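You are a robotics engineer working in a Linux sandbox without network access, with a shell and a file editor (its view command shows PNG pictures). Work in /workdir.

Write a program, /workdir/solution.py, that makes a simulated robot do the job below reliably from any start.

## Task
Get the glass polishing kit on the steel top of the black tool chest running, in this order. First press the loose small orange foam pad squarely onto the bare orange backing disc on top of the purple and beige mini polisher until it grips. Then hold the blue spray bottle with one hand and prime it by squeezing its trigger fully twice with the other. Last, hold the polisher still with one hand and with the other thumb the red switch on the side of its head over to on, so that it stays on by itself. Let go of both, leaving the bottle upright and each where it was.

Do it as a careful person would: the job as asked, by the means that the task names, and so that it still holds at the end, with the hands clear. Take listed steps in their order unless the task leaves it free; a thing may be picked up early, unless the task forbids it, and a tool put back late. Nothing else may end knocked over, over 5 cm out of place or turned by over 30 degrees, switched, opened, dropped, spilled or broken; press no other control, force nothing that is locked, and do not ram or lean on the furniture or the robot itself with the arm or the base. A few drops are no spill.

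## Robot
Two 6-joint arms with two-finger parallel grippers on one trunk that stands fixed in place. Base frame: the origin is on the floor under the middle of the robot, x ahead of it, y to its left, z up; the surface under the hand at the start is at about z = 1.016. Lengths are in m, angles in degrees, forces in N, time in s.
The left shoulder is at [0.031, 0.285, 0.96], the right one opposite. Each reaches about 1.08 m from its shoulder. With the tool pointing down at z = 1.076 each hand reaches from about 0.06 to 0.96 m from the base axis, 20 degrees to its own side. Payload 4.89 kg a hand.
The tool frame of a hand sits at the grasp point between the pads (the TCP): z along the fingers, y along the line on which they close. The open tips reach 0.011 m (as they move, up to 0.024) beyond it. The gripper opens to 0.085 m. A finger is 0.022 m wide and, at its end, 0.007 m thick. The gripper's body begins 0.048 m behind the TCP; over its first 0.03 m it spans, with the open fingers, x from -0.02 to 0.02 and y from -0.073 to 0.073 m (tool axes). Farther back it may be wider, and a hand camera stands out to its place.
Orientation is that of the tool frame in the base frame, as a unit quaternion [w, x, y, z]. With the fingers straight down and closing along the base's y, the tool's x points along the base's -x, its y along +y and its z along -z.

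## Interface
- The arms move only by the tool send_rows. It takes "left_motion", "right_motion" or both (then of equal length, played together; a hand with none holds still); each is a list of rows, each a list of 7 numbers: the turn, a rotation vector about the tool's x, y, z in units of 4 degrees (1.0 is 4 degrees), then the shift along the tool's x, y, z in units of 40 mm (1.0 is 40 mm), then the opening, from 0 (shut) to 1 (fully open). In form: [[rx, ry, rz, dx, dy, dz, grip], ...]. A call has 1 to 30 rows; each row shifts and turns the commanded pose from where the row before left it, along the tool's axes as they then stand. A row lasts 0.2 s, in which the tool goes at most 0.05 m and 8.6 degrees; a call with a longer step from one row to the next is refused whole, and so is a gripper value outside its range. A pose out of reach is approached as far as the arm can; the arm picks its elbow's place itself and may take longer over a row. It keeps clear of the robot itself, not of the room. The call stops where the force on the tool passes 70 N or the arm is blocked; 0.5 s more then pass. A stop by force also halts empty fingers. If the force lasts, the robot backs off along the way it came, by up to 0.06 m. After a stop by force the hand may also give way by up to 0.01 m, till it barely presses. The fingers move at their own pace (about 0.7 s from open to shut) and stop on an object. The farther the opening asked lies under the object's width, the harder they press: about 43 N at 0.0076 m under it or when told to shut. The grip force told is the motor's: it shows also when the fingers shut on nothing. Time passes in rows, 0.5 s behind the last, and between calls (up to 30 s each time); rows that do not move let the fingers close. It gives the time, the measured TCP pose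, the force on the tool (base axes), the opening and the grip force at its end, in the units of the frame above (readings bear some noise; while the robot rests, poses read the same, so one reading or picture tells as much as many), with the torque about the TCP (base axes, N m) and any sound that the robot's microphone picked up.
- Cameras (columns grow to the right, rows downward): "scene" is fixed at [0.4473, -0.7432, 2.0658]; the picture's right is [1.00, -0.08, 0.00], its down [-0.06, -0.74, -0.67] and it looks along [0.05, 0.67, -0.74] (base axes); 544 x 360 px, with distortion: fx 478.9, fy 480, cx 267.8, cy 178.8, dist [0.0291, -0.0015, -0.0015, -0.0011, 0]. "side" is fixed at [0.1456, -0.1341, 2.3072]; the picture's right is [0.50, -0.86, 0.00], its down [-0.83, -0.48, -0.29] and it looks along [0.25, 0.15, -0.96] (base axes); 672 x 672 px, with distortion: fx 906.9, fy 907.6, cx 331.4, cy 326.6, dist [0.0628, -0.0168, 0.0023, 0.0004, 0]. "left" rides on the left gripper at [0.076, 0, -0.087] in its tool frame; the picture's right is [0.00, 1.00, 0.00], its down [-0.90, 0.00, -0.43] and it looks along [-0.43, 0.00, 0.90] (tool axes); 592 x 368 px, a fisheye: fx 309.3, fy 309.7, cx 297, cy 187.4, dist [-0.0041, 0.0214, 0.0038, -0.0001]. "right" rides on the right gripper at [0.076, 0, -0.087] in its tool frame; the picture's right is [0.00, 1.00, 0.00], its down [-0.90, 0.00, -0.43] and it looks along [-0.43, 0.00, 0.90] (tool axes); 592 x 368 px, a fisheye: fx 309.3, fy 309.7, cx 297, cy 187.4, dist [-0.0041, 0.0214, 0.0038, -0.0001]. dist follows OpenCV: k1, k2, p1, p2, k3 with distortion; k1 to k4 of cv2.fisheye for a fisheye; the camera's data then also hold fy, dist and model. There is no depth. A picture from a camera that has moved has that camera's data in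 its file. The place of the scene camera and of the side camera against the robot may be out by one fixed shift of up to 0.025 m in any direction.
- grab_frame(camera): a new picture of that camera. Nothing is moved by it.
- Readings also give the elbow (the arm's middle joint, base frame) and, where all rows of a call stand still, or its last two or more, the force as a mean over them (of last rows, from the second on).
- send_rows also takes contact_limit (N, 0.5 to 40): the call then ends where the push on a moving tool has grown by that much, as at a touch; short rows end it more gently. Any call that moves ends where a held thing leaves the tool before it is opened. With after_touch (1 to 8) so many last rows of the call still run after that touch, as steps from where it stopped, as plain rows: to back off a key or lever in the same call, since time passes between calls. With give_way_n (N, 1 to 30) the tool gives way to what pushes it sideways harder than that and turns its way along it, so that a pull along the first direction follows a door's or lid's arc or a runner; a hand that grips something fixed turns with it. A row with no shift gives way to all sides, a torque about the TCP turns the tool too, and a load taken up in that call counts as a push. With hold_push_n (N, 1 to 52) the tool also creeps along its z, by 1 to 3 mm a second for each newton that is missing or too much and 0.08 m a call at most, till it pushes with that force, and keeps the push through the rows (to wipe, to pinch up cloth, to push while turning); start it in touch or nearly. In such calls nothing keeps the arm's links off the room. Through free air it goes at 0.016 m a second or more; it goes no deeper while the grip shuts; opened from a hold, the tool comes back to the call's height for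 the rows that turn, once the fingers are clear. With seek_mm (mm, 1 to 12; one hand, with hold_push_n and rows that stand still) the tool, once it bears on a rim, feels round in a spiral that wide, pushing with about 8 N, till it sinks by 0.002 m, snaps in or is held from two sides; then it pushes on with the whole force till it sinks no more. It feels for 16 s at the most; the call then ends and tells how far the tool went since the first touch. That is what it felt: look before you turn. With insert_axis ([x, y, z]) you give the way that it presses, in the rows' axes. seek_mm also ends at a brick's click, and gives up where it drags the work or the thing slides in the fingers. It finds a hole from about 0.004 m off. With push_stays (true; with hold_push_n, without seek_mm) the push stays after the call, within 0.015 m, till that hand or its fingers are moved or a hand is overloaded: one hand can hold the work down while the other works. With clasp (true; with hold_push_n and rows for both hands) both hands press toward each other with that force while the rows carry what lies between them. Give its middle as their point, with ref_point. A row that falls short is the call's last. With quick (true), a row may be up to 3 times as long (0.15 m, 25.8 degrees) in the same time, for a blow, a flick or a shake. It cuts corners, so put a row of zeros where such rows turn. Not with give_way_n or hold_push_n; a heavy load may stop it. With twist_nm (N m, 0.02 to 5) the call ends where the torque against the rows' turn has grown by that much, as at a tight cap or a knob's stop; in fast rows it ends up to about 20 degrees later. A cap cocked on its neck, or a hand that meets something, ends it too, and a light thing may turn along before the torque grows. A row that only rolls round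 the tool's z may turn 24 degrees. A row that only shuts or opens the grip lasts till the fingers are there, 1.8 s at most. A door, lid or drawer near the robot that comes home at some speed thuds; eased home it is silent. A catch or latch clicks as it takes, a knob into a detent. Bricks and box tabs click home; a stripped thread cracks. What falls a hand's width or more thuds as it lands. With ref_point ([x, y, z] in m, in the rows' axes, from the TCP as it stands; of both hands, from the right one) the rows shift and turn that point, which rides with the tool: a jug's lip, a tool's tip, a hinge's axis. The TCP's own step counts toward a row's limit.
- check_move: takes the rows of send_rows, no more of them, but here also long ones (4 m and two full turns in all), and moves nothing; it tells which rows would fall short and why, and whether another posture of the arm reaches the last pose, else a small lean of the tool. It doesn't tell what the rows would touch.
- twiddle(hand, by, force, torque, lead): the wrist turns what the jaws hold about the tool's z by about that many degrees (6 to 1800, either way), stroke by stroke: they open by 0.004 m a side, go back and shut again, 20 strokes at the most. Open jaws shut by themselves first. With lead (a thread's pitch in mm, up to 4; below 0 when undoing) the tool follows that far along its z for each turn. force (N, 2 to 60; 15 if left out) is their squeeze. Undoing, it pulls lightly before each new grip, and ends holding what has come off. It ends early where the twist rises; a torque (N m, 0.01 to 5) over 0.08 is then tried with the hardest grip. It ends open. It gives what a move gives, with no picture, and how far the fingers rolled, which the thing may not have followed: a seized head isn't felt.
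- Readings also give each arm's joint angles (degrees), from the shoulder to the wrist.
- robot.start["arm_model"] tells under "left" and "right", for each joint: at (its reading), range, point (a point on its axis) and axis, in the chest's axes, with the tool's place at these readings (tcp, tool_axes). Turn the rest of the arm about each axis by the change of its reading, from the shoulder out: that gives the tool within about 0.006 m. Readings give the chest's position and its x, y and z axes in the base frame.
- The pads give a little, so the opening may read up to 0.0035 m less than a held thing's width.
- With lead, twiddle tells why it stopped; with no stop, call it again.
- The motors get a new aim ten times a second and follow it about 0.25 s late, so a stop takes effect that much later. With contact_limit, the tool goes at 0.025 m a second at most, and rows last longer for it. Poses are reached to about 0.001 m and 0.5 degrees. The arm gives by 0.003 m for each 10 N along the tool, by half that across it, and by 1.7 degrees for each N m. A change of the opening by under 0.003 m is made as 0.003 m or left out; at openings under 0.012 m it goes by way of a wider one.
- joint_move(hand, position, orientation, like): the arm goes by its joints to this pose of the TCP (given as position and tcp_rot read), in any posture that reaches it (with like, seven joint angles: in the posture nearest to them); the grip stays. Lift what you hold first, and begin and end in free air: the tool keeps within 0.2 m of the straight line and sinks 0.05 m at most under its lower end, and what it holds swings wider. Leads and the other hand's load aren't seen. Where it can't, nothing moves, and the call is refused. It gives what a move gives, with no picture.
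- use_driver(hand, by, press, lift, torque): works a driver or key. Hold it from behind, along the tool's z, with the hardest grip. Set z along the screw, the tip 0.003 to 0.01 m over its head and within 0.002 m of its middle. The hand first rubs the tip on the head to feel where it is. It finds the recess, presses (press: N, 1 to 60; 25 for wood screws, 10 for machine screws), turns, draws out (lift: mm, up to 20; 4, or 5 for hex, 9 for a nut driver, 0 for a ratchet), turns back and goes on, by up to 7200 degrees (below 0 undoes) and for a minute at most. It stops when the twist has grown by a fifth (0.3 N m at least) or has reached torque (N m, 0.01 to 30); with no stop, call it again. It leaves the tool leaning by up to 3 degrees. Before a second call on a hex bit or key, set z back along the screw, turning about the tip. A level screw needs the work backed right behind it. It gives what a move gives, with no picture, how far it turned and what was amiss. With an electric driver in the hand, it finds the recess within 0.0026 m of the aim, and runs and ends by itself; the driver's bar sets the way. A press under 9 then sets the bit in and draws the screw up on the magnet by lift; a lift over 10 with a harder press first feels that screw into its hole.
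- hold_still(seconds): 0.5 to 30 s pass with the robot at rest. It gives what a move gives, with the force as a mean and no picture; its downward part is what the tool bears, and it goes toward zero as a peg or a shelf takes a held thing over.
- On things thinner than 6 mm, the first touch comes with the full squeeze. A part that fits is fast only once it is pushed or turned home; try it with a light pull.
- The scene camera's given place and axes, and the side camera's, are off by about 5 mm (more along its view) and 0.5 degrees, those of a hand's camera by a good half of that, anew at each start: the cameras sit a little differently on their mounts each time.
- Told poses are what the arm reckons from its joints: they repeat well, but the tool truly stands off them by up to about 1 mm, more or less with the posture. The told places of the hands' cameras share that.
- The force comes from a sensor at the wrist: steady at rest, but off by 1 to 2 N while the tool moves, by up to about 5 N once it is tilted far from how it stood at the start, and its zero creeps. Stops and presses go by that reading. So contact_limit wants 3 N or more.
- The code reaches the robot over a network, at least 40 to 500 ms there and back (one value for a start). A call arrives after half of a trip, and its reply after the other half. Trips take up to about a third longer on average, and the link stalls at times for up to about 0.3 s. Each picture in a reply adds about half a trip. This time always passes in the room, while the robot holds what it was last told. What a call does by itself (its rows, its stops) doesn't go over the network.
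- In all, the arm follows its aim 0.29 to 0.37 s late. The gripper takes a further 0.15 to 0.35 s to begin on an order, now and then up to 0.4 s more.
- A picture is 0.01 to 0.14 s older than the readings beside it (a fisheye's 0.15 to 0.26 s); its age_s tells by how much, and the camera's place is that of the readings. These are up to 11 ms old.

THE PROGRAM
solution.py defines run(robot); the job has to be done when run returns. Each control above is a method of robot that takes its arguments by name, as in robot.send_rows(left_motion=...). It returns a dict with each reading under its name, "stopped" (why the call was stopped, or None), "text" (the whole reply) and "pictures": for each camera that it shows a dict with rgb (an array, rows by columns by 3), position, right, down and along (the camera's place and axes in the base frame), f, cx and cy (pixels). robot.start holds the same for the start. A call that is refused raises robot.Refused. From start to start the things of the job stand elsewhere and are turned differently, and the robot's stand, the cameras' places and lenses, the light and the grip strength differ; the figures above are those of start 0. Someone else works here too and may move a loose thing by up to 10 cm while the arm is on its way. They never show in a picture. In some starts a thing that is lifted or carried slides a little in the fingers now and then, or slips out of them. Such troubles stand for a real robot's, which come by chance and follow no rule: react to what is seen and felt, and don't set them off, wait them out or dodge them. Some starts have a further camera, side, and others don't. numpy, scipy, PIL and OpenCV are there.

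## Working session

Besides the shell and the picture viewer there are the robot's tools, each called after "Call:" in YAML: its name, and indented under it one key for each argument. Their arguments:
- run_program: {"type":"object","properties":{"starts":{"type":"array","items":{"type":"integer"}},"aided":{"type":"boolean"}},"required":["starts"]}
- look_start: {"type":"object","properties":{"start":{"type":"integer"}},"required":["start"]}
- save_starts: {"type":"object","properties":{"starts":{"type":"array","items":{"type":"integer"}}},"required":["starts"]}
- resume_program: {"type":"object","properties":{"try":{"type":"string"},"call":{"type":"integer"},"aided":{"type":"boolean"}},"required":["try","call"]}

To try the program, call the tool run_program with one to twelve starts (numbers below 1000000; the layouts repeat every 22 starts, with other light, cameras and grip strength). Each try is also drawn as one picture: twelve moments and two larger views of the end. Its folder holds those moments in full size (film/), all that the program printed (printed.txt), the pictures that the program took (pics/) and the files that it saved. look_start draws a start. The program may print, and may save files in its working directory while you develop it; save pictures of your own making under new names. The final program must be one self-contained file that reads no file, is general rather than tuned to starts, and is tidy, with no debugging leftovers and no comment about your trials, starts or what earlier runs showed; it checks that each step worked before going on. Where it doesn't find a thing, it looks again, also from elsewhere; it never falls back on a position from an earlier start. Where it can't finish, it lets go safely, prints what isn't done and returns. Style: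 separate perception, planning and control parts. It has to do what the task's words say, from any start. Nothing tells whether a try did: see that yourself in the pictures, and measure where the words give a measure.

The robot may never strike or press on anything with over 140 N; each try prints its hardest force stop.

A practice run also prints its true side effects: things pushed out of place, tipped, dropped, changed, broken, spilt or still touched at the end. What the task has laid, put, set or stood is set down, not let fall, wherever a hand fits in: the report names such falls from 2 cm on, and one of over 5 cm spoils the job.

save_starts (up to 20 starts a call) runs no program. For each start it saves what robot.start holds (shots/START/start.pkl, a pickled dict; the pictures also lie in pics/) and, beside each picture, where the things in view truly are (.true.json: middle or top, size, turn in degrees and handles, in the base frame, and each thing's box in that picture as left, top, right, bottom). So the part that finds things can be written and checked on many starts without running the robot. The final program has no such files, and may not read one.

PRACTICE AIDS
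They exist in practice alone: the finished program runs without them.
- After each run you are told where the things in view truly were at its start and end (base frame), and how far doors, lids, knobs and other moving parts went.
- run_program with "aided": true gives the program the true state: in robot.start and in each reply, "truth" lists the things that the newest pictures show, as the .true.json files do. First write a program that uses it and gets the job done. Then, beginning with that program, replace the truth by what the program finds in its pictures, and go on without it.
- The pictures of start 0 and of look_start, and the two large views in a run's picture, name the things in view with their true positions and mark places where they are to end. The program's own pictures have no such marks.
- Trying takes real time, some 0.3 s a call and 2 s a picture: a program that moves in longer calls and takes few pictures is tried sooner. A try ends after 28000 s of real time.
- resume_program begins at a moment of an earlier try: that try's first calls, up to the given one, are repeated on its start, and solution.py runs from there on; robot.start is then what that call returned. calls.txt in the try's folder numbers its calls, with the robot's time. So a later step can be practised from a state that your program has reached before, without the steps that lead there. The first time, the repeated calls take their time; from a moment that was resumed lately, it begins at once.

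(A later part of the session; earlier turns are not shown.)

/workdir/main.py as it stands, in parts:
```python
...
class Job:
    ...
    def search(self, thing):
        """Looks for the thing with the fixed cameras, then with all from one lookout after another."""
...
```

```bash
cd /workdir && sed -n 1,75p runs/013_start22000/log.txt | cut -c1-230
```

```text
   LOCATE polisher [ 0.6028 -0.0584  1.016  88.    ]
   LOCATE bottle [  0.4733   0.2593   1.016  212.    ]
   LOCATE pad [ 0.7617 -0.1996  1.016   0.    ]
#1 t3.0 survey right n4  p[ 0.4174 -0.2246  1.3062] f[-0.1 -0.7 -0.5] w0.0853 g0.1  
#2 t5.0 survey>close_in>attain>go left n6  p[0.4187 0.285  1.2963] f[-0.6 -0.1 -0.2] w0.0853 g0.1  
   SEE #3 left bottle/2 seen[  0.474    0.2554   1.0153 212.7273] shown[0.96 0.75] -> [  0.4736   0.2558   1.016  212.7152] sd[3.6 3.2 0.7 1. ] cam[ 0.1  0.1 -0.6]
#4 t7.2 survey>reach>attain>go left n6  p[0.3607 0.3298 1.3259] f[ 0.2 -0.3  0.5] w0.0853 g0.0  
#5 t10.7 survey>close_in>attain>go right n13  p[ 0.603  -0.0583  1.1681] f[-0.6 -0.2  0.4] w0.0853 g0.0  
   SEE #6 right polisher/3 seen[ 0.6025 -0.0674  1.0111 89.5543] shown[1.   0.42 0.65] -> [ 0.6022 -0.0683  1.0159 89.5516] sd[3.  3.2 0.7 0.8] cam[ 0.   1.1 -4. ]
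#7 t14.3 survey>close_in>attain>go right n13  p[ 0.6024 -0.0685  1.1683] f[-0.2 -0.2  0.2] w0.0853 g0.0  
   SEE #8 right polisher/3 seen[ 0.6038 -0.0705  1.0116 89.8033] shown[1.   0.92 0.94] -> [ 0.6014 -0.0698  1.0159 89.6803] sd[0.8 0.8 0.7 0.5] cam[ 0.6 -0.3 -4.8]
#9 t16.9 fit_pad>take_pad>close_in>attain>go right n7  p[ 0.7611 -0.2005  1.1121] f[ 0.2 -1.1  0.4] w0.0853 g0.0  
   SEE #10 right pad/1 seen[ 0.7628 -0.2007  1.0114 -0.6317] shown[1.] -> [ 0.7604 -0.2     1.016  -0.6111] sd[1.2 1.1 0.7 4.9] cam[ 0.6 -0.3 -4.9]
#11 t18.7 fit_pad>take_pad>close_in>attain>go right n4  p[ 0.76   -0.1998  1.0656] f[ 0.2 -1.   0.9] w0.0853 g0.2  
   SEE #12 right pad/1 seen[ 0.7639 -0.2005  1.011   0.4927] shown[1.] -> [ 0.7608 -0.1999  1.0159 -0.0478] sd[1.  0.9 0.7 3.4] cam[ 0.6 -0.3 -5. ]
#13 t20.4 fit_pad>take_pad>reach>attain>go right n3  p[ 0.7608 -0.2001  1.0625] f[ 0.  -0.7  0.7] w0.0853 g0.0  
#14 t22.6 fit_pad>take_pad right n7 {'contact_limit': 4.0} p[ 0.7607 -0.1998  1.0381] f[-0.5 -1.2  0.1] w0.0853 g0.0  
#15 t24.0 fit_pad>take_pad right n1  p[ 0.7607 -0.1998  1.0408] f[-1.  -1.6  5. ] w0.0605 g6.5  
#16 t26.2 fit_pad>set_pad>lay_pad>carry>go right n7  p[ 0.7606 -0.2007  1.153 ] f[ 0.9 -0.6 -0.7] w0.0605 g5.8  
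#17 t28.2 fit_pad>set_pad>lay_pad>sight_disc>carry>go right n6  p[ 0.6856 -0.1405  1.1524] f[-0.4 -0.6 -0.3] w0.0585 g0.1 stopped in row 6 (right hand): the held thing left the tool; the commanded pose is now the measured one ['th
#18 t29.8 fit_pad>set_pad right n1  p[ 0.6857 -0.1406  1.1523] f[-0.4 -0.9 -0.3] w0.0853 g0.1  
#19 t31.2 fit_pad>set_pad right n3  p[ 0.6862 -0.1405  1.1794] f[-0.7 -0.6 -0.3] w0.0853 g0.0  
#20 t33.0 fit_pad>set_pad>reach>attain>go right n5  p[ 0.6011 -0.0698  1.1678] f[ 0.6 -0.9 -0.1] w0.0853 g0.2  
   MISS #21 right pad expected [ 0.6038 -0.0705  1.1105 89.6809]
#22 t34.7 fit_pad>set_pad>close_in>attain>go right n3  p[ 0.6012 -0.0699  1.1677] f[ 0.4 -0.7  0.1] w0.0853 g0.0  
   SEE #23 right polisher/3 seen[ 0.6042 -0.0707  1.0111 89.7752] shown[0.7  0.88 0.94] -> [ 0.6014 -0.0699  1.016  89.6906] sd[0.8 0.8 0.7 0.5] cam[ 0.6 -0.3 -5.1]
   LOCATE pad [0.606 0.2   1.016 0.   ]
#26 t37.2 fit_pad>set_pad>search>reach>attain>go left n3  p[0.3603 0.33   1.326 ] f[ 0.  -0.4  0.5] w0.0853 g0.0  
#27 t40.1 fit_pad>set_pad>search>reach>attain>go right n10  p[ 0.3598 -0.2805  1.3061] f[-0.1 -0.5 -0.1] w0.0853 g0.0  
   LOCATE pad [ 0.6831 -0.1409  1.016   0.    ]
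#32 t44.3 fit_pad>take_pad>close_in>attain>go right n11  p[ 0.6823 -0.1406  1.1124] f[ 0.4 -1.4  0.7] w0.0853 g0.2  
   SEE #33 right pad/1 seen[ 0.6857 -0.1414  1.0105  0.8962] shown[1.] -> [ 0.6829 -0.1407  1.0159  0.8874] sd[1.2 1.  0.7 5. ] cam[ 0.6 -0.3 -5.3]
#34 t46.2 fit_pad>take_pad>close_in>attain>go right n4  p[ 0.6826 -0.1408  1.0664] f[ 0.1 -1.8  0.6] w0.0853 g0.0  
   SEE #35 right pad/1 seen[ 0.6857 -0.1409  1.011   4.6626] shown[0.99] -> [ 0.683  -0.1405  1.0159  2.8357] sd[1.  0.9 0.6 3.5] cam[ 0.6 -0.3 -5.3]
#36 t47.8 fit_pad>take_pad>reach>attain>go right n3  p[ 0.6825 -0.1407  1.0632] f[ 0.3 -1.   0.4] w0.0853 g0.0  
#37 t50.0 fit_pad>take_pad right n7 {'contact_limit': 4.0} p[ 0.6825 -0.1406  1.038 ] f[ 0.2 -1.2  0.5] w0.0853 g0.1  
#38 t51.6 fit_pad>take_pad right n1  p[ 0.6824 -0.1407  1.0395] f[-0.6 -1.   3.6] w0.0600 g5.5  
#39 t53.9 fit_pad>set_pad>lay_pad>carry>go right n7  p[ 0.6824 -0.1405  1.1527] f[ 0.  -0.9 -0.1] w0.0600 g4.7  
#40 t55.3 fit_pad>set_pad>lay_pad>sight_disc>carry>go right n3  p[ 0.686  -0.1404  1.1527] f[ 0.  -0.9  0.4] w0.0600 g4.7  
   SEE #41 right polisher/3 seen[ 0.6047 -0.0694  1.0104 89.4194] shown[1. 0. 0.] -> [ 0.6017 -0.07    1.016  89.6942] sd[0.7 0.7 0.6 0.5] cam[ 0.4 -0.3 -5.4]
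   INHAND [0.  0.3 0. ]
#42 t57.8 fit_pad>set_pad>lay_pad>carry>go right n7  p[ 0.6018 -0.0703  1.1525] f[ 0.8 -0.2  0.3] w0.0600 g4.8  
#43 t61.0 fit_pad>set_pad>lay_pad right n17 {'contact_limit': 3.0} p[ 0.6017 -0.0701  1.1382] f[-0.1 -0.6  0.8] w0.0600 g5.0 stopped in row 13 (right hand): TOUCH 
#44 t62.4 fit_pad>set_pad right n1  p[ 0.6017 -0.0701  1.1383] f[ 0.  -0.3  0.1] w0.0853 g0.0  
#45 t63.8 fit_pad>set_pad right n3  p[ 0.6017 -0.0703  1.165 ] f[-0.5 -2.  -0.2] w0.0853 g0.1  
#46 t65.2 fit_pad>set_pad>reach>attain>go right n3  p[ 0.6017 -0.0703  1.168 ] f[-0.1 -1.3 -0.4] w0.0853 g0.1  
   SEE #47 right pad/1 seen[ 0.6042 -0.0707  1.1103 89.4909] shown[1.] -> [ 0.6016 -0.0703  1.115  89.4953] sd[1.1 1.  0.7 4.7] cam[ 0.4 -0.3 -5.4]
#48 t66.9 fit_pad>press_pad right n3  p[ 0.6015 -0.0705  1.1701] f[-0.4 -0.6  0.6] w0.0853 g0.2  
#49 t68.9 fit_pad>press_pad right n1  p[ 0.6015 -0.0704  1.1701] f[-0.3 -0.8  0.4] w0.0000 g29.4  
#50 t73.5 fit_pad>press_pad right n28 {'contact_limit': 22.0} p[ 0.6014 -0.0704  1.1602] f[ 0.  -1.1  1.6] w0.0000 g29.1 stopped in row 20 (right hand): TOUCH ['snap']
#51 t74.9 fit_pad>press_pad right n3  p[ 0.6016 -0.0703  1.1694] f[ 0.7 -1.   0.1] w0.0000 g29.2  
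#52 t77.1 fit_pad>press_pad right n1  p[ 0.6017 -0.0703  1.1694] f[ 0.6 -1.1  0. ] w0.0853 g0.1  
   SEE #53 right pad/1 seen[ 0.6041 -0.0709  1.1087 88.6805] shown[1.] -> [ 0.6013 -0.0704  1.1148 89.0945] sd[1.  0.9 0.6 3.4] cam[ 0.4 -0.3 -5.6]
#54 t80.1 prime_bottle>reach>attain>go right n10  p[ 0.3597 -0.278   1.3073] f[0.2 0.1 0.1] w0.0853 g0.1  
#55 t81.5 prime_bottle>reach>attain>go right n3  p[ 0.3604 -0.2802  1.3065] f[-0.1 -1.1  0.4] w0.0853 g0.1  
#56 t83.5 prime_bottle>hold>close_in>attain>go left n6  p[0.4191 0.2814 1.2958] f[-0.7  0.7 -0.1] w0.0853 g0.1  
   SEE #57 left bottle/2 seen[  0.4734   0.2555   1.016  212.5349] shown[0.96 0.75] -> [  0.4735   0.2557   1.016  212.628 ] sd[3.5 3.1 0.7 0.7] cam[ 0.1  0.  -0.4]
#58 t86.5 prime_bottle>hold>close_in>attain>go left n9  p[0.4346 0.3173 1.1479] f[-1.   1.3 -1.1] w0.0853 g0.0  
   SEE #59 left bottle/2 seen[  0.4748   0.2535   1.0145 216.0121] shown[0.86 0.9 ] -> [  0.4742   0.2548   1.0159 213.5314] sd[1.7 2.3 0.7 0.6] cam[-0.2  1.2 -1.5]
#60 t88.2 prime_bottle>hold>attain>go left n3  p[0.4363 0.3116 1.1458] f[-0.9  1.7 -1.5] w0.0853 g0.1  
#61 t92.6 prime_bottle>hold left n18 {'contact_limit': 5.0} p[0.473  0.2579 1.1073] f[-1.   1.6 -1.7] w0.0853 g0.0  
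#62 t94.2 prime_bottle>hold left n1  p[0.4729 0.258  1.1075] f[-1.4  1.8 -0.6] w0.0695 g33.5  
#63 t97.6 prime_bottle>aim_at>attain>go right n13  p[0.3578 0.1778 1.2463] f[-0.1 -1.   3. ] w0.0853 g0.0  
   SEE #64 right bottle/2 seen[  0.4795   0.2564   1.016  215.0449] shown[0.98 1.  ] -> [  0.4748   0.2539   1.016  214.8615] sd[1.5 1.2 0.6 0.7] cam[ 0.5 -0.3 -5.6]
#65 t99.5 prime_bottle>attain>go right n4  p[0.386  0.1931 1.1844] f[-0.1 -1.1  3.4] w0.0853 g0.1  
#66 t101.3 prime_bottle right n1  p[0.3859 0.193  1.1844] f[-0.3 -1.1  3.3] w0.0000 g28.8  
#67 t102.7 prime_bottle right n3  p[0.3983 0.2017 1.1844] f[ 0.3 -1.1  2.7] w0.0000 g29.0  
#68 t105.6 prime_bottle>squeeze_trigger right n11 {'contact_limit': 26.0} p[0.4243 0.2203 1.184 ] f[-7.5 -6.   2.6] w0.0000 g28.6  ['click']
#69 t107.0 prime_bottle>squeeze_trigger right n3 {'contact_limit': 26.0} p[0.426  0.2209 1.1836] f[-9.6 -5.9  2.6] w0.0000 g27.4  
#70 t108.5 prime_bottle>squeeze_trigger right n3 {'contact_limit': 26.0} p[0.4267 0.2222 1.1844] f[-12.2  -8.3   2.7] w0.0000 g27.5  
#71 t109.8 prime_bottle>squeeze_trigger right n3 {'contact_limit': 26.0} p[0.4281 0.2229 1.1849] f[-14.  -10.3   2.2] w0.0000 g27.8  
#72 t112.0 prime_bottle>squeeze_trigger right n7  p[0.3988 0.2018 1.1844] f[-0.4 -0.4  2.5] w0.0000 g28.9  
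#73 t115.0 prime_bottle>squeeze_trigger right n11 {'contact_limit': 26.0} p[0.4244 0.2203 1.1832] f[-8.1 -6.4  3. ] w0.0000 g27.7  ['click']
#74 t116.4 prime_bottle>squeeze_trigger right n3 {'contact_limit': 26.0} p[0.4261 0.2212 1.1833] f[-9.1 -6.3  2.6] w0.0000 g27.7  
#75 t117.8 prime_bottle>squeeze_trigger right n3 {'contact_limit': 26.0} p[0.4274 0.2223 1.184 ] f[-12.2  -9.2   2.9] w0.0000 g27.6  
```

```bash
cd /workdir && grep -n "fit_pad" runs/013_start22002/log.txt | cut -c1-200 | head -70; ls runs/013_start22002/pics | head -80
```

```text
13:#10 t20.1 fit_pad>take_pad>close_in>attain>go right n7  p[ 0.8029 -0.1483  1.1127] f[0.  0.5 0. ] w0.0851 g0.1  
15:#12 t22.5 fit_pad>take_pad>close_in>attain>go right n4  p[ 0.8033 -0.1514  1.0666] f[0.5 0.1 0.3] w0.0851 g0.1  
17:#14 t24.6 fit_pad>take_pad>reach>attain>go right n3  p[ 0.804  -0.1516  1.0635] f[0.1 0.5 0.6] w0.0851 g0.0  
18:#15 t27.1 fit_pad>take_pad right n8 {'contact_limit': 4.0} p[ 0.8095 -0.1516  1.0395] f[0.3 0.2 0.3] w0.0851 g0.0  
19:#16 t30.4 fit_pad>take_pad right n1  p[ 0.8091 -0.1516  1.0393] f[0.  0.2 0. ] w0.0608 g18.1  
20:#17 t32.5 fit_pad>set_pad>lay_pad>carry>go right n7  p[ 0.8089 -0.1509  1.1549] f[0.1 0.  0.1] w0.0664 g1.8 stopped in row 7 (right hand): the held thing left the tool; the commanded pose is now th
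21:#18 t34.3 fit_pad>set_pad right n1  p[ 0.809  -0.1509  1.1548] f[0.2 0.3 0.1] w0.0851 g0.1  
22:#19 t35.8 fit_pad>set_pad right n3  p[ 0.8093 -0.151   1.1816] f[ 0.7  0.2 -0.2] w0.0851 g0.0  
23:#20 t38.2 fit_pad>set_pad>reach>attain>go right n7  p[ 0.6521 -0.0207  1.168 ] f[0.3 0.2 0.2] w0.0851 g0.1  
25:#22 t40.3 fit_pad>set_pad>close_in>attain>go right n3  p[ 0.6522 -0.0209  1.1681] f[0.2 0.2 0.3] w0.0851 g0.2  
28:#26 t43.7 fit_pad>set_pad>search>reach>attain>go left n3  p[0.3601 0.33   1.326 ] f[0.  0.  0.3] w0.0851 g0.1  
29:#27 t47.1 fit_pad>set_pad>search>reach>attain>go right n12  p[ 0.3599 -0.2796  1.306 ] f[ 0.3 -0.1  0.1] w0.0851 g0.1  
31:#32 t53.4 fit_pad>take_pad>close_in>attain>go right n14  p[ 0.8004 -0.1475  1.1126] f[0.1 0.7 0.4] w0.0851 g0.0  
33:#34 t55.7 fit_pad>take_pad>close_in>attain>go right n4  p[ 0.8036 -0.1514  1.067 ] f[0.2 0.9 0.4] w0.0851 g0.0  
35:#36 t57.8 fit_pad>take_pad>reach>attain>go right n3  p[ 0.8046 -0.1517  1.0639] f[0.2 0.5 0.6] w0.0851 g0.1  
36:#37 t60.4 fit_pad>take_pad right n8 {'contact_limit': 4.0} p[ 0.8098 -0.1517  1.0391] f[-0.1  0.5  0.2] w0.0851 g0.1  
37:#38 t62.0 fit_pad>take_pad right n1  p[ 0.8091 -0.1516  1.0421] f[-0.1 -0.1  6.6] w0.0536 g20.3  
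38:#39 t64.0 fit_pad>set_pad>lay_pad>carry>go right n7  p[ 0.8094 -0.1519  1.1544] f[ 0.4  0.5 -0.4] w0.0584 g0.1 stopped in row 7 (right hand): the held thing left the tool; the commanded pose is now
39:#40 t65.5 fit_pad>set_pad right n1  p[ 0.8094 -0.1519  1.1544] f[0.3 0.5 0.1] w0.0851 g0.0  
40:#41 t67.0 fit_pad>set_pad right n3  p[ 0.8094 -0.1518  1.1812] f[-0.4  0.6  0.4] w0.0851 g0.1  
41:#42 t69.5 fit_pad>set_pad>reach>attain>go right n7  p[ 0.6513 -0.0206  1.1683] f[0.3 0.2 0.2] w0.0851 g0.1  
43:#44 t71.6 fit_pad>set_pad>close_in>attain>go right n3  p[ 0.6514 -0.0208  1.1683] f[0.1 0.2 0. ] w0.0851 g0.0  
46:#48 t75.7 fit_pad>set_pad>search>reach>attain>go left n7  p[0.4197 0.46   1.3262] f[-0.8 -0.7  0.3] w0.0851 g0.1  
47:#49 t78.9 fit_pad>set_pad>search>reach>attain>go right n11  p[ 0.4801 -0.3596  1.2357] f[0.3 0.4 0.5] w0.0851 g0.0  
49:#54 t84.6 fit_pad>take_pad>close_in>attain>go right n11  p[ 0.7962 -0.1479  1.1133] f[0.2 0.3 0. ] w0.0851 g0.0  
51:#56 t86.9 fit_pad>take_pad>close_in>attain>go right n4  p[ 0.8097 -0.1503  1.0657] f[0.  0.1 0.5] w0.0851 g0.1  
53:#58 t89.2 fit_pad>take_pad>reach>attain>go right n4  p[ 0.8029 -0.1505  1.0646] f[0.3 0.3 0.4] w0.0851 g0.1  
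54:#59 t91.8 fit_pad>take_pad right n8 {'contact_limit': 4.0} p[ 0.8081 -0.1506  1.0395] f[0.  0.5 0. ] w0.0851 g0.0  
55:#60 t94.8 fit_pad>take_pad right n1  p[ 0.8084 -0.151   1.0403] f[ 0.3 -0.1  0.5] w0.0605 g9.4 stopped in row 1 (right hand): the held thing left the tool; the commanded pose is now the measured on
56:#61 t97.7 fit_pad>set_pad>lay_pad>carry>go right n7  p[ 0.8079 -0.1506  1.1551] f[ 0.   0.6 -0.2] w0.0595 g12.5  
57:#62 t99.2 fit_pad>set_pad>lay_pad>sight_disc>carry>go right n6  p[ 0.7525 -0.1066  1.1542] f[0.8 0.1 0.2] w0.0584 g0.1 stopped in row 4 (right hand): the held thing left the tool; the commanded pos
58:#63 t100.8 fit_pad>set_pad right n1  p[ 0.7524 -0.1064  1.1547] f[0.5 0.5 0.3] w0.0851 g0.1  
59:#64 t102.3 fit_pad>set_pad right n3  p[ 0.7524 -0.1062  1.1812] f[-0.2  0.2  0.3] w0.0851 g0.0  
60:#65 t104.3 fit_pad>set_pad>reach>attain>go right n5  p[ 0.6513 -0.0208  1.1679] f[0.5 0.2 0.6] w0.0851 g0.1  
62:#67 t106.4 fit_pad>set_pad>close_in>attain>go right n3  p[ 0.6512 -0.0208  1.1679] f[0.4 0.1 0.4] w0.0851 g0.0  
65:#71 t111.0 fit_pad>set_pad>search>reach>attain>go left n9  p[0.4193 0.1796 1.3274] f[-0.3 -0.4  0.3] w0.0851 g0.0  
66:#72 t113.5 fit_pad>set_pad>search>reach>attain>go right n8  p[ 0.4791 -0.1599  1.2556] f[-0.2  0.3  0.1] w0.0851 g0.1  
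68:#77 t119.0 fit_pad>take_pad>close_in>attain>go right n10  p[ 0.7907 -0.1334  1.1129] f[0.1 0.1 0.1] w0.0851 g0.1  
70:#79 t121.3 fit_pad>take_pad>close_in>attain>go right n4  p[ 0.7857 -0.1324  1.0661] f[0.  0.1 0.1] w0.0851 g0.2  
72:#81 t123.4 fit_pad>take_pad>reach>attain>go right n3  p[ 0.786  -0.1313  1.0628] f[-0.1 -0.1  0.3] w0.0851 g0.0  
73:#82 t125.8 fit_pad>take_pad right n7 {'contact_limit': 4.0} p[ 0.7861 -0.1315  1.0376] f[ 0.3 -0.3  0.3] w0.0851 g0.1  
74:#83 t128.1 fit_pad>take_pad right n1  p[ 0.786  -0.1317  1.04  ] f[0.5 0.  4.6] w0.0592 g7.2  
75:#84 t130.5 fit_pad>set_pad>lay_pad>carry>go right n7  p[ 0.7865 -0.1315  1.1524] f[-0.2  0.2 -0.3] w0.0600 g5.6  
76:#85 t132.4 fit_pad>set_pad>lay_pad>sight_disc>carry>go right n5  p[ 0.7354 -0.0916  1.1526] f[ 0.1  0.3 -0.3] w0.0600 g5.4  
79:#87 t135.3 fit_pad>set_pad>lay_pad>carry>go right n7  p[ 0.6509 -0.0195  1.1523] f[ 0.7  0.2 -0.5] w0.0600 g5.4  
80:#88 t138.2 fit_pad>set_pad>lay_pad right n17 {'contact_limit': 3.0} p[ 0.6511 -0.0198  1.1419] f[-0.3  0.2  0.8] w0.0600 g5.5 stopped in row 10 (right hand): TOUCH 
81:#89 t139.7 fit_pad>set_pad right n1  p[ 0.6511 -0.0198  1.1419] f[-0.5  0.2  0.6] w0.0851 g0.1  
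82:#90 t141.2 fit_pad>set_pad right n3  p[ 0.6513 -0.0198  1.1687] f[-0.3  0.2  0.3] w0.0851 g0.0  
83:#91 t142.8 fit_pad>set_pad>reach>attain>go right n3  p[ 0.6521 -0.0211  1.1677] f[ 0.4  0.4 -0.1] w0.0851 g0.0  
85:#93 t144.9 fit_pad>press_pad right n3  p[ 0.651  -0.0208  1.1697] f[0.4 0.1 0.1] w0.0851 g0.1  
86:#94 t146.8 fit_pad>press_pad right n1  p[ 0.651  -0.0208  1.1696] f[0.5 0.1 0.2] w0.0000 g29.9  
87:#95 t151.4 fit_pad>press_pad right n28 {'contact_limit': 22.0} p[ 0.6511 -0.0212  1.1607] f[-0.7  0.2  1.8] w0.0000 g29.3 stopped in row 19 (right hand): TOUCH ['snap']
88:#96 t152.9 fit_pad>press_pad right n3  p[ 0.651  -0.0202  1.1691] f[0.3 0.3 0.1] w0.0000 g28.8  
89:#97 t154.9 fit_pad>press_pad right n1  p[ 0.6511 -0.0202  1.1691] f[0.5 0.2 0.3] w0.0851 g0.0  
000_left.json
000_left.png
000_right.json
000_right.png
000_scene.json
000_scene.png
000_side.json
000_side.png
005_left.json
005_left.png
009_right.json
009_right.png
011_right.json
011_right.png
014_right.json
014_right.png
016_right.json
016_right.png
027_right.json
027_right.png
029_right.json
029_right.png
030_scene.json
030_scene.png
031_side.json
031_side.png
035_scene.json
035_scene.png
036_right.json
036_right.png
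037_left.json
037_left.png
038_side.json
038_side.png
041_right.json
041_right.png
043_right.json
043_right.png
053_right.json
053_right.png
056_right.json
056_right.png
057_scene.json
057_scene.png
058_side.json
058_side.png
062_scene.json
062_scene.png
063_right.json
063_right.png
064_left.json
064_left.png
065_side.json
065_side.png
068_right.json
068_right.png
070_right.json
070_right.png
082_right.json
082_right.png
084_right.json
084_right.png
085_scene.json
085_scene.png
086_side.json
086_side.png
090_scene.json
090_scene.png
091_right.json
091_right.png
092_left.json
092_left.png
093_side.json
093_side.png
095_right.json
095_right.png
098_right.json
098_right.png
105_right.json
105_right.png
```

```bash
cd /workdir && sed -n 1,62p runs/013_start22002/log.txt | cut -c1-330 | grep -vE "search|LOCATE"; cat runs/013_start22002/printed.txt | tail; ls runs/013_start22002 runs/013_start22002/film
```

```text
#1 t2.7 survey left n3  p[0.3547 0.1562 1.3259] f[-0.1 -0.3 -0.6] w0.0851 g0.1  
#2 t4.4 survey right n4  p[ 0.4345 -0.1902  1.3058] f[ 0.2  0.  -0.3] w0.0851 g0.0  
#3 t6.8 survey>close_in>attain>go left n7  p[0.4972 0.3042 1.2955] f[-1.1 -0.2  0.1] w0.0851 g0.0  
   SEE #4 left bottle/2 seen[  0.547    0.2845   1.0145 285.6727] shown[0.96 0.59] -> [  0.5467   0.2845   1.016  285.6753] sd[3.6 3.2 0.7 0.9] cam[-0.1  0.7 -0.8]
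#5 t9.5 survey>reach>attain>go left n6  p[0.3599 0.3299 1.3261] f[-0.1  0.1  0.1] w0.0851 g0.0  
#6 t13.1 survey>close_in>attain>go right n13  p[ 0.6517 -0.0184  1.1674] f[0.2 0.1 0. ] w0.0851 g0.2  
   SEE #7 right polisher/3 seen[ 0.6511 -0.0237  1.0215 89.684 ] shown[0.89 0.   0.61] -> [ 0.6514 -0.022   1.0161 89.7188] sd[3.  3.2 0.7 1.2] cam[ 0.  -0.7  4.8]
#8 t17.2 survey>close_in>attain>go right n13  p[ 0.651  -0.0225  1.1678] f[0.2 0.5 0.1] w0.0851 g0.0  
   SEE #9 right polisher/3 seen[ 0.6483 -0.0207  1.0223 90.0447] shown[1.   0.88 0.9 ] -> [ 0.6516 -0.0208  1.0161 89.9513] sd[0.8 0.8 0.7 0.6] cam[-0.1  0.3  6.1]
#10 t20.1 fit_pad>take_pad>close_in>attain>go right n7  p[ 0.8029 -0.1483  1.1127] f[0.  0.5 0. ] w0.0851 g0.1  
   SEE #11 right pad/1 seen[ 0.8066 -0.1511  1.0211  1.4759] shown[1.] -> [ 0.8109 -0.1511  1.016   1.4204] sd[1.3 1.1 0.7 5.5] cam[-0.1  0.3  6.2]
#12 t22.5 fit_pad>take_pad>close_in>attain>go right n4  p[ 0.8033 -0.1514  1.0666] f[0.5 0.1 0.3] w0.0851 g0.1  
   SEE #13 right pad/1 seen[ 0.8082 -0.1507  1.0207  3.6382] shown[0.98] -> [ 0.8114 -0.1509  1.0161  2.5424] sd[1.2 1.  0.6 3.9] cam[-0.1  0.3  6.3]
#14 t24.6 fit_pad>take_pad>reach>attain>go right n3  p[ 0.804  -0.1516  1.0635] f[0.1 0.5 0.6] w0.0851 g0.0  
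#15 t27.1 fit_pad>take_pad right n8 {'contact_limit': 4.0} p[ 0.8095 -0.1516  1.0395] f[0.3 0.2 0.3] w0.0851 g0.0  
#16 t30.4 fit_pad>take_pad right n1  p[ 0.8091 -0.1516  1.0393] f[0.  0.2 0. ] w0.0608 g18.1  
#17 t32.5 fit_pad>set_pad>lay_pad>carry>go right n7  p[ 0.8089 -0.1509  1.1549] f[0.1 0.  0.1] w0.0664 g1.8 stopped in row 7 (right hand): the held thing left the tool; the commanded pose is now the measured one ['thud']
#18 t34.3 fit_pad>set_pad right n1  p[ 0.809  -0.1509  1.1548] f[0.2 0.3 0.1] w0.0851 g0.1  
#19 t35.8 fit_pad>set_pad right n3  p[ 0.8093 -0.151   1.1816] f[ 0.7  0.2 -0.2] w0.0851 g0.0  
#20 t38.2 fit_pad>set_pad>reach>attain>go right n7  p[ 0.6521 -0.0207  1.168 ] f[0.3 0.2 0.2] w0.0851 g0.1  
   MISS #21 right pad expected [ 0.6486 -0.0207  1.1206 89.9493]
#22 t40.3 fit_pad>set_pad>close_in>attain>go right n3  p[ 0.6522 -0.0209  1.1681] f[0.2 0.2 0.3] w0.0851 g0.2  
   SEE #23 right polisher/3 seen[ 0.6482 -0.0205  1.0222 90.181 ] shown[1.   0.85 0.9 ] -> [ 0.6517 -0.0207  1.0161 90.046 ] sd[0.7 0.7 0.6 0.5] cam[-0.1  0.4  6.5]
#32 t53.4 fit_pad>take_pad>close_in>attain>go right n14  p[ 0.8004 -0.1475  1.1126] f[0.1 0.7 0.4] w0.0851 g0.0  
   SEE #33 right pad/1 seen[ 0.8065 -0.1517  1.0216  0.6398] shown[1.] -> [ 0.8112 -0.1518  1.0161  0.601 ] sd[1.2 1.  0.7 5.6] cam[-0.1  0.4  6.6]
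#34 t55.7 fit_pad>take_pad>close_in>attain>go right n4  p[ 0.8036 -0.1514  1.067 ] f[0.2 0.9 0.4] w0.0851 g0.0  
   SEE #35 right pad/1 seen[ 0.8079 -0.1514  1.021   0.5011] shown[0.99] -> [ 0.8116 -0.1517  1.0161  0.5556] sd[1.1 0.9 0.6 3.9] cam[-0.1  0.4  6.6]
#36 t57.8 fit_pad>take_pad>reach>attain>go right n3  p[ 0.8046 -0.1517  1.0639] f[0.2 0.5 0.6] w0.0851 g0.1  
#37 t60.4 fit_pad>take_pad right n8 {'contact_limit': 4.0} p[ 0.8098 -0.1517  1.0391] f[-0.1  0.5  0.2] w0.0851 g0.1  
#38 t62.0 fit_pad>take_pad right n1  p[ 0.8091 -0.1516  1.0421] f[-0.1 -0.1  6.6] w0.0536 g20.3  
#39 t64.0 fit_pad>set_pad>lay_pad>carry>go right n7  p[ 0.8094 -0.1519  1.1544] f[ 0.4  0.5 -0.4] w0.0584 g0.1 stopped in row 7 (right hand): the held thing left the tool; the commanded pose is now the measured one ['thud']
#40 t65.5 fit_pad>set_pad right n1  p[ 0.8094 -0.1519  1.1544] f[0.3 0.5 0.1] w0.0851 g0.0  
#41 t67.0 fit_pad>set_pad right n3  p[ 0.8094 -0.1518  1.1812] f[-0.4  0.6  0.4] w0.0851 g0.1  
#42 t69.5 fit_pad>set_pad>reach>attain>go right n7  p[ 0.6513 -0.0206  1.1683] f[0.3 0.2 0.2] w0.0851 g0.1  
   MISS #43 right pad expected [ 0.6484 -0.0206  1.1209 90.0453]
#44 t71.6 fit_pad>set_pad>close_in>attain>go right n3  p[ 0.6514 -0.0208  1.1683] f[0.1 0.2 0. ] w0.0851 g0.0  
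   SEE #45 right polisher/3 seen[ 0.6481 -0.0207  1.0221 90.1819] shown[1.   0.88 0.9 ] -> [ 0.6516 -0.0206  1.016  90.0856] sd[0.7 0.7 0.6 0.4] cam[-0.   0.4  6.7]
#54 t84.6 fit_pad>take_pad>close_in>attain>go right n11  p[ 0.7962 -0.1479  1.1133] f[0.2 0.3 0. ] w0.0851 g0.0  
   SEE #55 right pad/1 seen[ 0.8051 -0.1503  1.021   0.043 ] shown[1.] -> [ 0.8096 -0.1503  1.016   0.0413] sd[1.2 1.  0.7 5.8] cam[-0.   0.5  6.7]
#56 t86.9 fit_pad>take_pad>close_in>attain>go right n4  p[ 0.8097 -0.1503  1.0657] f[0.  0.1 0.5] w0.0851 g0.1  
   SEE #57 right pad/1 seen[ 0.8066 -0.1501  1.0219 -1.0296] shown[1.] -> [ 0.8098 -0.1502  1.016  -0.6252] sd[1.  0.8 0.6 3.6] cam[-0.   0.5  6.7]
#58 t89.2 fit_pad>take_pad>reach>attain>go right n4  p[ 0.8029 -0.1505  1.0646] f[0.3 0.3 0.4] w0.0851 g0.1  
#59 t91.8 fit_pad>take_pad right n8 {'contact_limit': 4.0} p[ 0.8081 -0.1506  1.0395] f[0.  0.5 0. ] w0.0851 g0.0  
#60 t94.8 fit_pad>take_pad right n1  p[ 0.8084 -0.151   1.0403] f[ 0.3 -0.1  0.5] w0.0605 g9.4 stopped in row 1 (right hand): the held thing left the tool; the commanded pose is now the measured one 
#61 t97.7 fit_pad>set_pad>lay_pad>carry>go right n7  p[ 0.8079 -0.1506  1.1551] f[ 0.   0.6 -0.2] w0.0595 g12.5  
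#62 t99.2 fit_pad>set_pad>lay_pad>sight_disc>carry>go right n6  p[ 0.7525 -0.1066  1.1542] f[0.8 0.1 0.2] w0.0584 g0.1 stopped in row 4 (right hand): the held thing left the tool; the commanded pose is now the measured one ['thud']
#63 t100.8 fit_pad>set_pad right n1  p[ 0.7524 -0.1064  1.1547] f[0.5 0.5 0.3] w0.0851 g0.1  
#64 t102.3 fit_pad>set_pad right n3  p[ 0.7524 -0.1062  1.1812] f[-0.2  0.2  0.3] w0.0851 g0.0  
#65 t104.3 fit_pad>set_pad>reach>attain>go right n5  p[ 0.6513 -0.0208  1.1679] f[0.5 0.2 0.6] w0.0851 g0.1  
   MISS #66 right pad expected [ 0.6483 -0.0206  1.1209 90.0852]
#67 t106.4 fit_pad>set_pad>close_in>attain>go right n3  p[ 0.6512 -0.0208  1.1679] f[0.4 0.1 0.4] w0.0851 g0.0  
Done: finding the kit
Done: fitting the pad
Done: priming the bottle
Done: switching the polisher on
runs/013_start22002:
calls.txt
film
film.png
log.txt
pics
printed.txt
solution.py

runs/013_start22002/film:
00_0s.png
01_20s.png
02_41s.png
03_53s.png
04_72s.png
05_85s.png
06_107s.png
07_121s.png
08_151s.png
09_184s.png
10_235s.png
11_271s.png
```

View /workdir/runs/013_start22002/film.png

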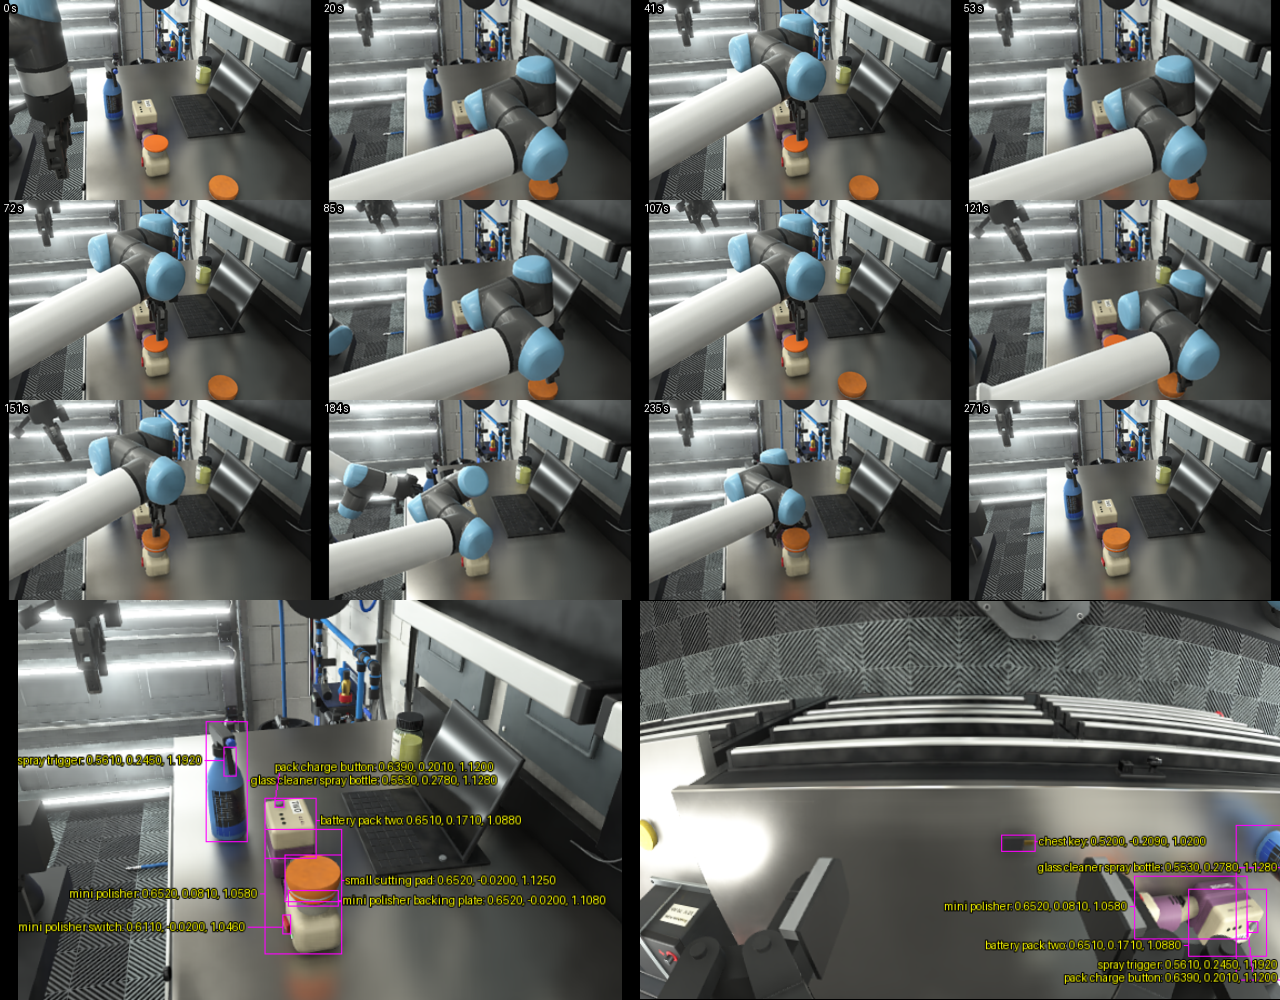

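```bash
cd /workdir && for r in runs/00[789]_* runs/01[03]_*; do f=$r/log.txt; [ -f $f ] || f=$r/printed.txt; s=${r##*start}; echo "$r L$((s%22))"; grep -B2 -A1 -E "take_pad right n1 " $f | awk '{print "    "$0}' | cut -c1-170 | sed 's/fit_pad>//; s/>reach>attain>go//; s/set_pad>lay_pad>//'; done 2>/dev/null | grep -v "^--" | head -260 | awk 'NR%5==1 || NR%5==2 || NR%5==4 || NR%5==0' | head -0; python3 - <<'E'
import glob,re,os,numpy as np
for r in sorted(glob.glob('/workdir/runs/00[789]_*')+glob.glob('/workdir/runs/01[03]_*')):
    f=r+'/log.txt' if os.path.exists(r+'/log.txt') else r+'/printed.txt'
    L=[l for l in open(f) if l.startswith('#')]
    s=int(r.split('start')[-1])
    for i,l in enumerate(L):
        if re.search(r'take_pad right n1 ',l):
            P=lambda l:np.array(re.search(r'p\[([^\]]*)\]',l)[1].split(),float)
            T=lambda l:float(re.search(r' t([\d.]+)',l)[1])
            d=P(L[i-1])-P(L[i-2])
            lean=np.degrees(np.arctan2(np.hypot(*d[:2]),-d[2]))
            print(r[14:],'L%d'%(s%22),'lean %.0f'%lean,P(L[i-1]),'dt %.1f'%(T(l)-T(L[i-1])),re.search(r'f\[.*g[\d.]+',l)[0],'| next',re.search(r'w0.*g[\d.]+',L[i+1])[0][:14],'DROP' if 'left the tool' in L[i+1]+L[i+2] else '')
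E
```

```text
007_start0 L0 lean 1 [ 0.7579 -0.2003  1.0372] dt 1.7 f[-0.3 -0.5  4.8] w0.0604 g6.2 | next w0.0600 g5.4 
007_start3 L3 lean 1 [ 0.809  -0.249   1.0385] dt 1.7 f[-0.6 -0.2  4.8] w0.0605 g6.6 | next w0.0599 g5.6 
007_start8 L8 lean 1 [ 0.8089 -0.2489  1.0386] dt 1.5 f[-0.2 -0.4  4.7] w0.0609 g6.6 | next w0.0600 g5.2 
008_start1 L1 lean 11 [ 0.8566 -0.202   1.0391] dt 2.0 f[-0.3  0.7  2.5] w0.0608 g5.8 | next w0.0605 g4.7 
008_start13 L13 lean 13 [ 0.8598 -0.2016  1.0406] dt 1.2 f[-0.6 -0.2  5. ] w0.0605 g6.7 | next w0.0605 g5.9 
008_start15 L15 lean 11 [ 0.8551 -0.2484  1.0411] dt 1.4 f[-0.9  1.5  4.5] w0.0608 g6.4 | next w0.0604 g5.4 
008_start18 L18 lean 12 [ 0.8572 -0.1998  1.04  ] dt 1.3 f[-1.2  0.2  4.4] w0.0608 g6.3 | next w0.0605 g5.2 
008_start2 L2 lean 12 [ 0.81   -0.1508  1.0396] dt 1.4 f[-1.4  0.1  5.3] w0.0607 g6.9 | next w0.0605 g6.2 
008_start4 L4 lean 1 [ 0.7611 -0.1986  1.0374] dt 1.4 f[-0.4  0.2  6. ] w0.0603 g6.7 | next w0.0603 g5.3 
008_start6 L6 lean 12 [ 0.8571 -0.1503  1.0397] dt 1.5 f[-1.2 -0.7  5.4] w0.0608 g6.5 | next w0.0604 g5.3 
008_start9 L9 lean 0 [ 0.8107 -0.1998  1.0385] dt 2.4 f[-0.2 -1.1  5.8] w0.0603 g7.6 | next w0.0599 g5.4 
009_start101 L13 lean 12 [ 0.8608 -0.2007  1.0391] dt 1.5 f[-1.7  0.1  5.2] w0.0605 g6.1 | next w0.0601 g6.0 
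009_start102 L14 lean 12 [ 0.8575 -0.1987  1.0388] dt 1.3 f[-1.8  1.4  4.1] w0.0604 g5.9 | next w0.0604 g5.1 
009_start113 L3 lean 1 [ 0.8103 -0.249   1.038 ] dt 1.3 f[-0.6  0.1  4.6] w0.0607 g6.3 | next w0.0604 g5.3 
009_start115 L5 lean 1 [ 0.7599 -0.2004  1.0379] dt 2.3 f[-0.3  0.1  6.8] w0.0605 g7.0 | next w0.0599 g6.2 
009_start117 L7 lean 1 [ 0.8086 -0.2484  1.0381] dt 1.2 f[-0.7 -0.3  5.7] w0.0608 g7.0 | next w0.0604 g5.1 
009_start120 L10 lean 2 [ 0.8079 -0.2494  1.0375] dt 1.8 f[-1.1 -0.8  3.8] w0.0604 g5.9 | next w0.0600 g5.5 
009_start121 L11 lean 0 [ 0.7575 -0.1991  1.037 ] dt 1.6 f[0.1 0.1 3.6] w0.0605 g6.1 | next w0.0605 g5.4 
009_start122 L12 lean 2 [ 0.8084 -0.2475  1.0379] dt 1.4 f[-0.3  0.2  4.8] w0.0604 g6.0 | next w0.0604 g5.5 
009_start126 L16 lean 0 [ 0.7592 -0.148   1.0382] dt 1.7 f[-1.  -0.3  3.9] w0.0603 g6.0 | next w0.0603 g5.9 
009_start127 L17 lean 1 [ 0.8102 -0.2037  1.0374] dt 1.6 f[-0.9 -0.7  3.8] w0.0603 g6.5 | next w0.0601 g5.7 
009_start129 L19 lean 0 [ 0.8123 -0.2002  1.038 ] dt 1.4 f[-0.6 -0.2  3.9] w0.0605 g6.2 | next w0.0598 g5.0 
009_start131 L21 lean 1 [ 0.7614 -0.1988  1.0375] dt 2.4 f[-0.5  0.1  5.1] w0.0592 g7.3 | next w0.0592 g6.2 
010_start1005 L15 lean 13 [ 0.856  -0.2512  1.0395] dt 1.5 f[-0.8  0.1  4.9] w0.0607 g6.2 | next w0.0605 g5.4 
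010_start1005 L15 lean 1 [ 0.6996 -0.1202  1.1364] dt 1.5 f[ 0.6 -0.2  5.3] w0.0605 g6.2 | next w0.0605 g5.3 
010_start12345 L3 lean 0 [ 0.8114 -0.2515  1.0379] dt 1.8 f[-1.   0.1  5.5] w0.0605 g6.3 | next w0.0605 g5.6 
010_start126 L16 lean 0 [ 0.7596 -0.1485  1.0378] dt 1.7 f[-0.8  0.   4.4] w0.0603 g6.3 | next w0.0603 g5.9 
010_start2010 L8 lean 1 [ 0.8073 -0.2498  1.0372] dt 1.6 f[-0.5  0.1  5.1] w0.0605 g6.4 | next w0.0605 g5.6 
010_start3021 L7 lean 0 [ 0.8119 -0.2505  1.0377] dt 1.4 f[-1.1 -0.1  5.5] w0.0613 g6.5 | next w0.0608 g5.2 
010_start4038 L12 lean 1 [ 0.8078 -0.2508  1.0377] dt 1.7 f[-1.2 -0.2  7.1] w0.0605 g7.1 | next w0.0601 g5.9 
010_start5007 L13 lean 14 [ 0.8607 -0.2008  1.0402] dt 1.6 f[-1.1 -0.7  4.6] w0.0609 g6.9 | next w0.0609 g4.9 
010_start54321 L3 lean 0 [ 0.8098 -0.2478  1.0372] dt 2.4 f[-0.6  0.1  4.2] w0.0600 g6.4 | next w0.0600 g5.3 
010_start6012 L6 lean 13 [ 0.8598 -0.1514  1.0398] dt 1.8 f[-1.2 -1.9  6. ] w0.0608 g7.0 | next w0.0603 g5.6 
010_start7777 L11 lean 0 [ 0.7579 -0.1995  1.0373] dt 1.3 f[-0.3  0.1  4.4] w0.0605 g6.3 | next w0.0605 g5.6 
010_start8080 L6 lean 12 [ 0.8609 -0.15    1.0402] dt 1.4 f[-0.2 -0.4  4.9] w0.0603 g6.4 | next w0.0599 g5.5 
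010_start9119 L11 lean 0 [ 0.7603 -0.1997  1.0378] dt 1.5 f[-1.1 -0.5  4.6] w0.0605 g7.4 | next w0.0600 g6.0 
013_start22000 L0 lean 1 [ 0.7607 -0.1998  1.0381] dt 1.4 f[-1.  -1.6  5. ] w0.0605 g6.5 | next w0.0605 g5.8 DROP
013_start22000 L0 lean 0 [ 0.6825 -0.1406  1.038 ] dt 1.6 f[-0.6 -1.   3.6] w0.0600 g5.5 | next w0.0600 g4.7 
013_start22002 L2 lean 13 [ 0.8095 -0.1516  1.0395] dt 3.3 f[0.  0.2 0. ] w0.0608 g18.1 | next w0.0664 g1.8 DROP
013_start22002 L2 lean 12 [ 0.8098 -0.1517  1.0391] dt 1.6 f[-0.1 -0.1  6.6] w0.0536 g20.3 | next w0.0584 g0.1 DROP
013_start22002 L2 lean 12 [ 0.8081 -0.1506  1.0395] dt 3.0 f[ 0.3 -0.1  0.5] w0.0605 g9.4 | next w0.0595 g12.5 DROP
013_start22002 L2 lean 1 [ 0.7861 -0.1315  1.0376] dt 2.3 f[0.5 0.  4.6] w0.0592 g7.2 | next w0.0600 g5.6 
013_start22003 L3 lean 1 [ 0.8077 -0.2519  1.038 ] dt 2.3 f[ 0.1 -0.3  5.2] w0.0605 g6.7 | next w0.0600 g5.8 
013_start22005 L5 lean 1 [ 0.7598 -0.1988  1.0378] dt 1.4 f[-0.7 -0.6  5.2] w0.0605 g5.7 | next w0.0598 g5.5 
013_start22006 L6 lean 12 [ 0.8593 -0.1486  1.0403] dt 1.5 f[-0.8  0.7  4.5] w0.0605 g5.8 | next w0.0605 g5.7 
013_start22007 L7 lean 1 [ 0.8105 -0.2494  1.0377] dt 1.8 f[-0.5  0.   4.1] w0.0605 g6.0 | next w0.0598 g5.9 
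013_start22008 L8 lean 1 [ 0.81   -0.25    1.0376] dt 1.3 f[ 0.5 -0.3  4.3] w0.0605 g5.7 | next w0.0605 g5.4 
013_start22010 L10 lean 2 [ 0.8094 -0.2523  1.037 ] dt 1.7 f[0.1 0.4 2.9] w0.0604 g6.1 | next w0.0604 g5.7 
013_start22011 L11 lean 0 [ 0.7581 -0.1994  1.0378] dt 1.6 f[-0.7  0.2  5.1] w0.0605 g6.5 | next w0.0602 g5.2 
013_start22015 L15 lean 12 [ 0.8597 -0.2506  1.0388] dt 1.3 f[-1.5  0.5  2.6] w0.0604 g6.7 | next w0.0604 g5.7 
013_start22016 L16 lean 1 [ 0.7598 -0.1517  1.038 ] dt 1.4 f[-0.9 -1.3  4.8] w0.0605 g6.8 | next w0.0605 g5.5 
013_start22020 L20 lean 0 [ 0.8097 -0.2013  1.0379] dt 1.4 f[-0.6 -0.6  5. ] w0.0605 g5.7 | next w0.0605 g5.1 
```

```bash
cd /workdir && sed -n 12,20p runs/013_start22002/calls.txt | cut -c1-400; cat exp_head.py | head -60
```

```text
12 22.5 s send_rows
13 22.8 s grab_frame
14 24.6 s send_rows
15 27.1 s send_rows
16 30.4 s send_rows
17 32.5 s send_rows
18 34.3 s send_rows
19 35.8 s send_rows
20 38.2 s send_rows
import numpy as np, pickle, time
from scipy.spatial.transform import Rotation as Rot
np.set_printoptions(precision=4,suppress=True,linewidth=170)
def aim(az,dip,roll=0.):
    return (Rot.from_euler('ZY',[az,90+dip],degrees=True)*Rot.from_euler('Z',roll,degrees=True)).as_matrix()
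class X:
    def __init__(s,robot):
        s.r=robot; s.last=robot.start; s.g={h:min(1.,robot.start[h+'_width']/0.085) for h in('left','right')}; s.pics={}
    def pose(s,h):
        q=s.last[h+'_tcp_rot']; return np.array(s.last[h+'_position']),Rot.from_quat([*q[1:],q[0]]).as_matrix()
    def rows(s,h,p,R,g,step,n=None):
        p0,R0=s.pose(h); R=R0 if R is None else R; p=np.array(p,float); rv=Rot.from_matrix(R0.T@R).as_rotvec()
        n=n or int(max(np.linalg.norm(p-p0)/step,np.degrees(np.linalg.norm(rv))/8))+1
        out=[];Rk=R0
        for k in range(n):
            out.append([*(np.degrees(rv/n)/4),*(Rk.T@(p-p0)/n/.04),g]); Rk=Rk@Rot.from_rotvec(rv/n).as_matrix()
        return [[float(v) for v in r] for r in out]
    def move(s,h,p,R=None,g=None,step=.04,**kw):
        if g is not None: s.g[h]=g
        rows=s.rows(h,p,R,s.g[h],step)
        for i in range(0,len(rows),30):
            s.last=s.r.send_rows(**{h+'_motion':rows[i:i+30]},**kw)
            if s.last['stopped']: break
        s.rep(h,p,R); return s.last
    def rep(s,h,p=None,R=None):
        p1,R1=s.pose(h); L=s.last
        print('t%.1f'%L['time_s'],h,p1,'err',None if p is None else p1-p,None if R is None else round(np.degrees(Rot.from_matrix(R.T@R1).magnitude()),2),'F',L[h+'_force'],'T',L[h+'_torque'],'w',L[h+'_width'],L[h+'_finger_force'],'stop',L['stopped'],'pics',list(L.get('pictures',{})),{k:v for k,v in L.items() if 'sound' in k})
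    def grip(s,h,g):
        s.g[h]=g; s.last=s.r.send_rows(**{h+'_motion':[[0,0,0,0,0,0,g]]}); s.rep(h); return s.last
    def look(s,cam,name):
        o=s.r.grab_frame(camera=cam); p=dict(o['pictures'][cam]); p['state']={k:v for k,v in s.last.items() if k not in('pictures','arm_model')}; p['truth']=o.get('truth'); s.pics[name]=p
        pickle.dump(s.pics,open('pics.pkl','wb')); return o
    def true(s,name,o=None):
        T=(o or s.last)['truth']
        T=T['things'] if isinstance(T,dict) and 'things' in T else T
        for t in T:
            if t['name']==name: return t
```

```bash
cd /workdir && cat mont.py; ls runs/013_start22002/pics | grep right | head -20
```

```text
import pickle, numpy as np, cv2
for cam in ['scene','side','left','right']:
    ims=[]
    for s in range(22):
        d=pickle.load(open(f'shots/{s}/start.pkl','rb'))
        p=d['pictures'][cam]
        im=p['rgb'][:,:,::-1].copy()
        if cam in('scene','side'): print(s,cam,im.shape,p['position'],p['along'],p['f'])
        h,w=im.shape[:2]
        W,H=(480,320) if cam!='side' else (400,400)
        sc=min(W/w,H/h)
        im=cv2.resize(im,None,fx=sc,fy=sc,interpolation=cv2.INTER_AREA)
        c=np.zeros((H,W,3),np.uint8); c[:im.shape[0],:im.shape[1]]=im[:H,:W]
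        cv2.putText(c,str(s),(5,20),0,0.7,(0,255,0),2)
        ims.append(c)
    ims+= [np.zeros_like(ims[0])]*2
    for k in range(2):
        cv2.imwrite(f'v/m_{cam}{k}.jpg',np.vstack([np.hstack(ims[k*12+r*4:k*12+r*4+4]) for r in range(3)]))
000_right.json
000_right.png
009_right.json
009_right.png
011_right.json
011_right.png
014_right.json
014_right.png
016_right.json
016_right.png
027_right.json
027_right.png
029_right.json
029_right.png
036_right.json
036_right.png
041_right.json
041_right.png
043_right.json
043_right.png
```

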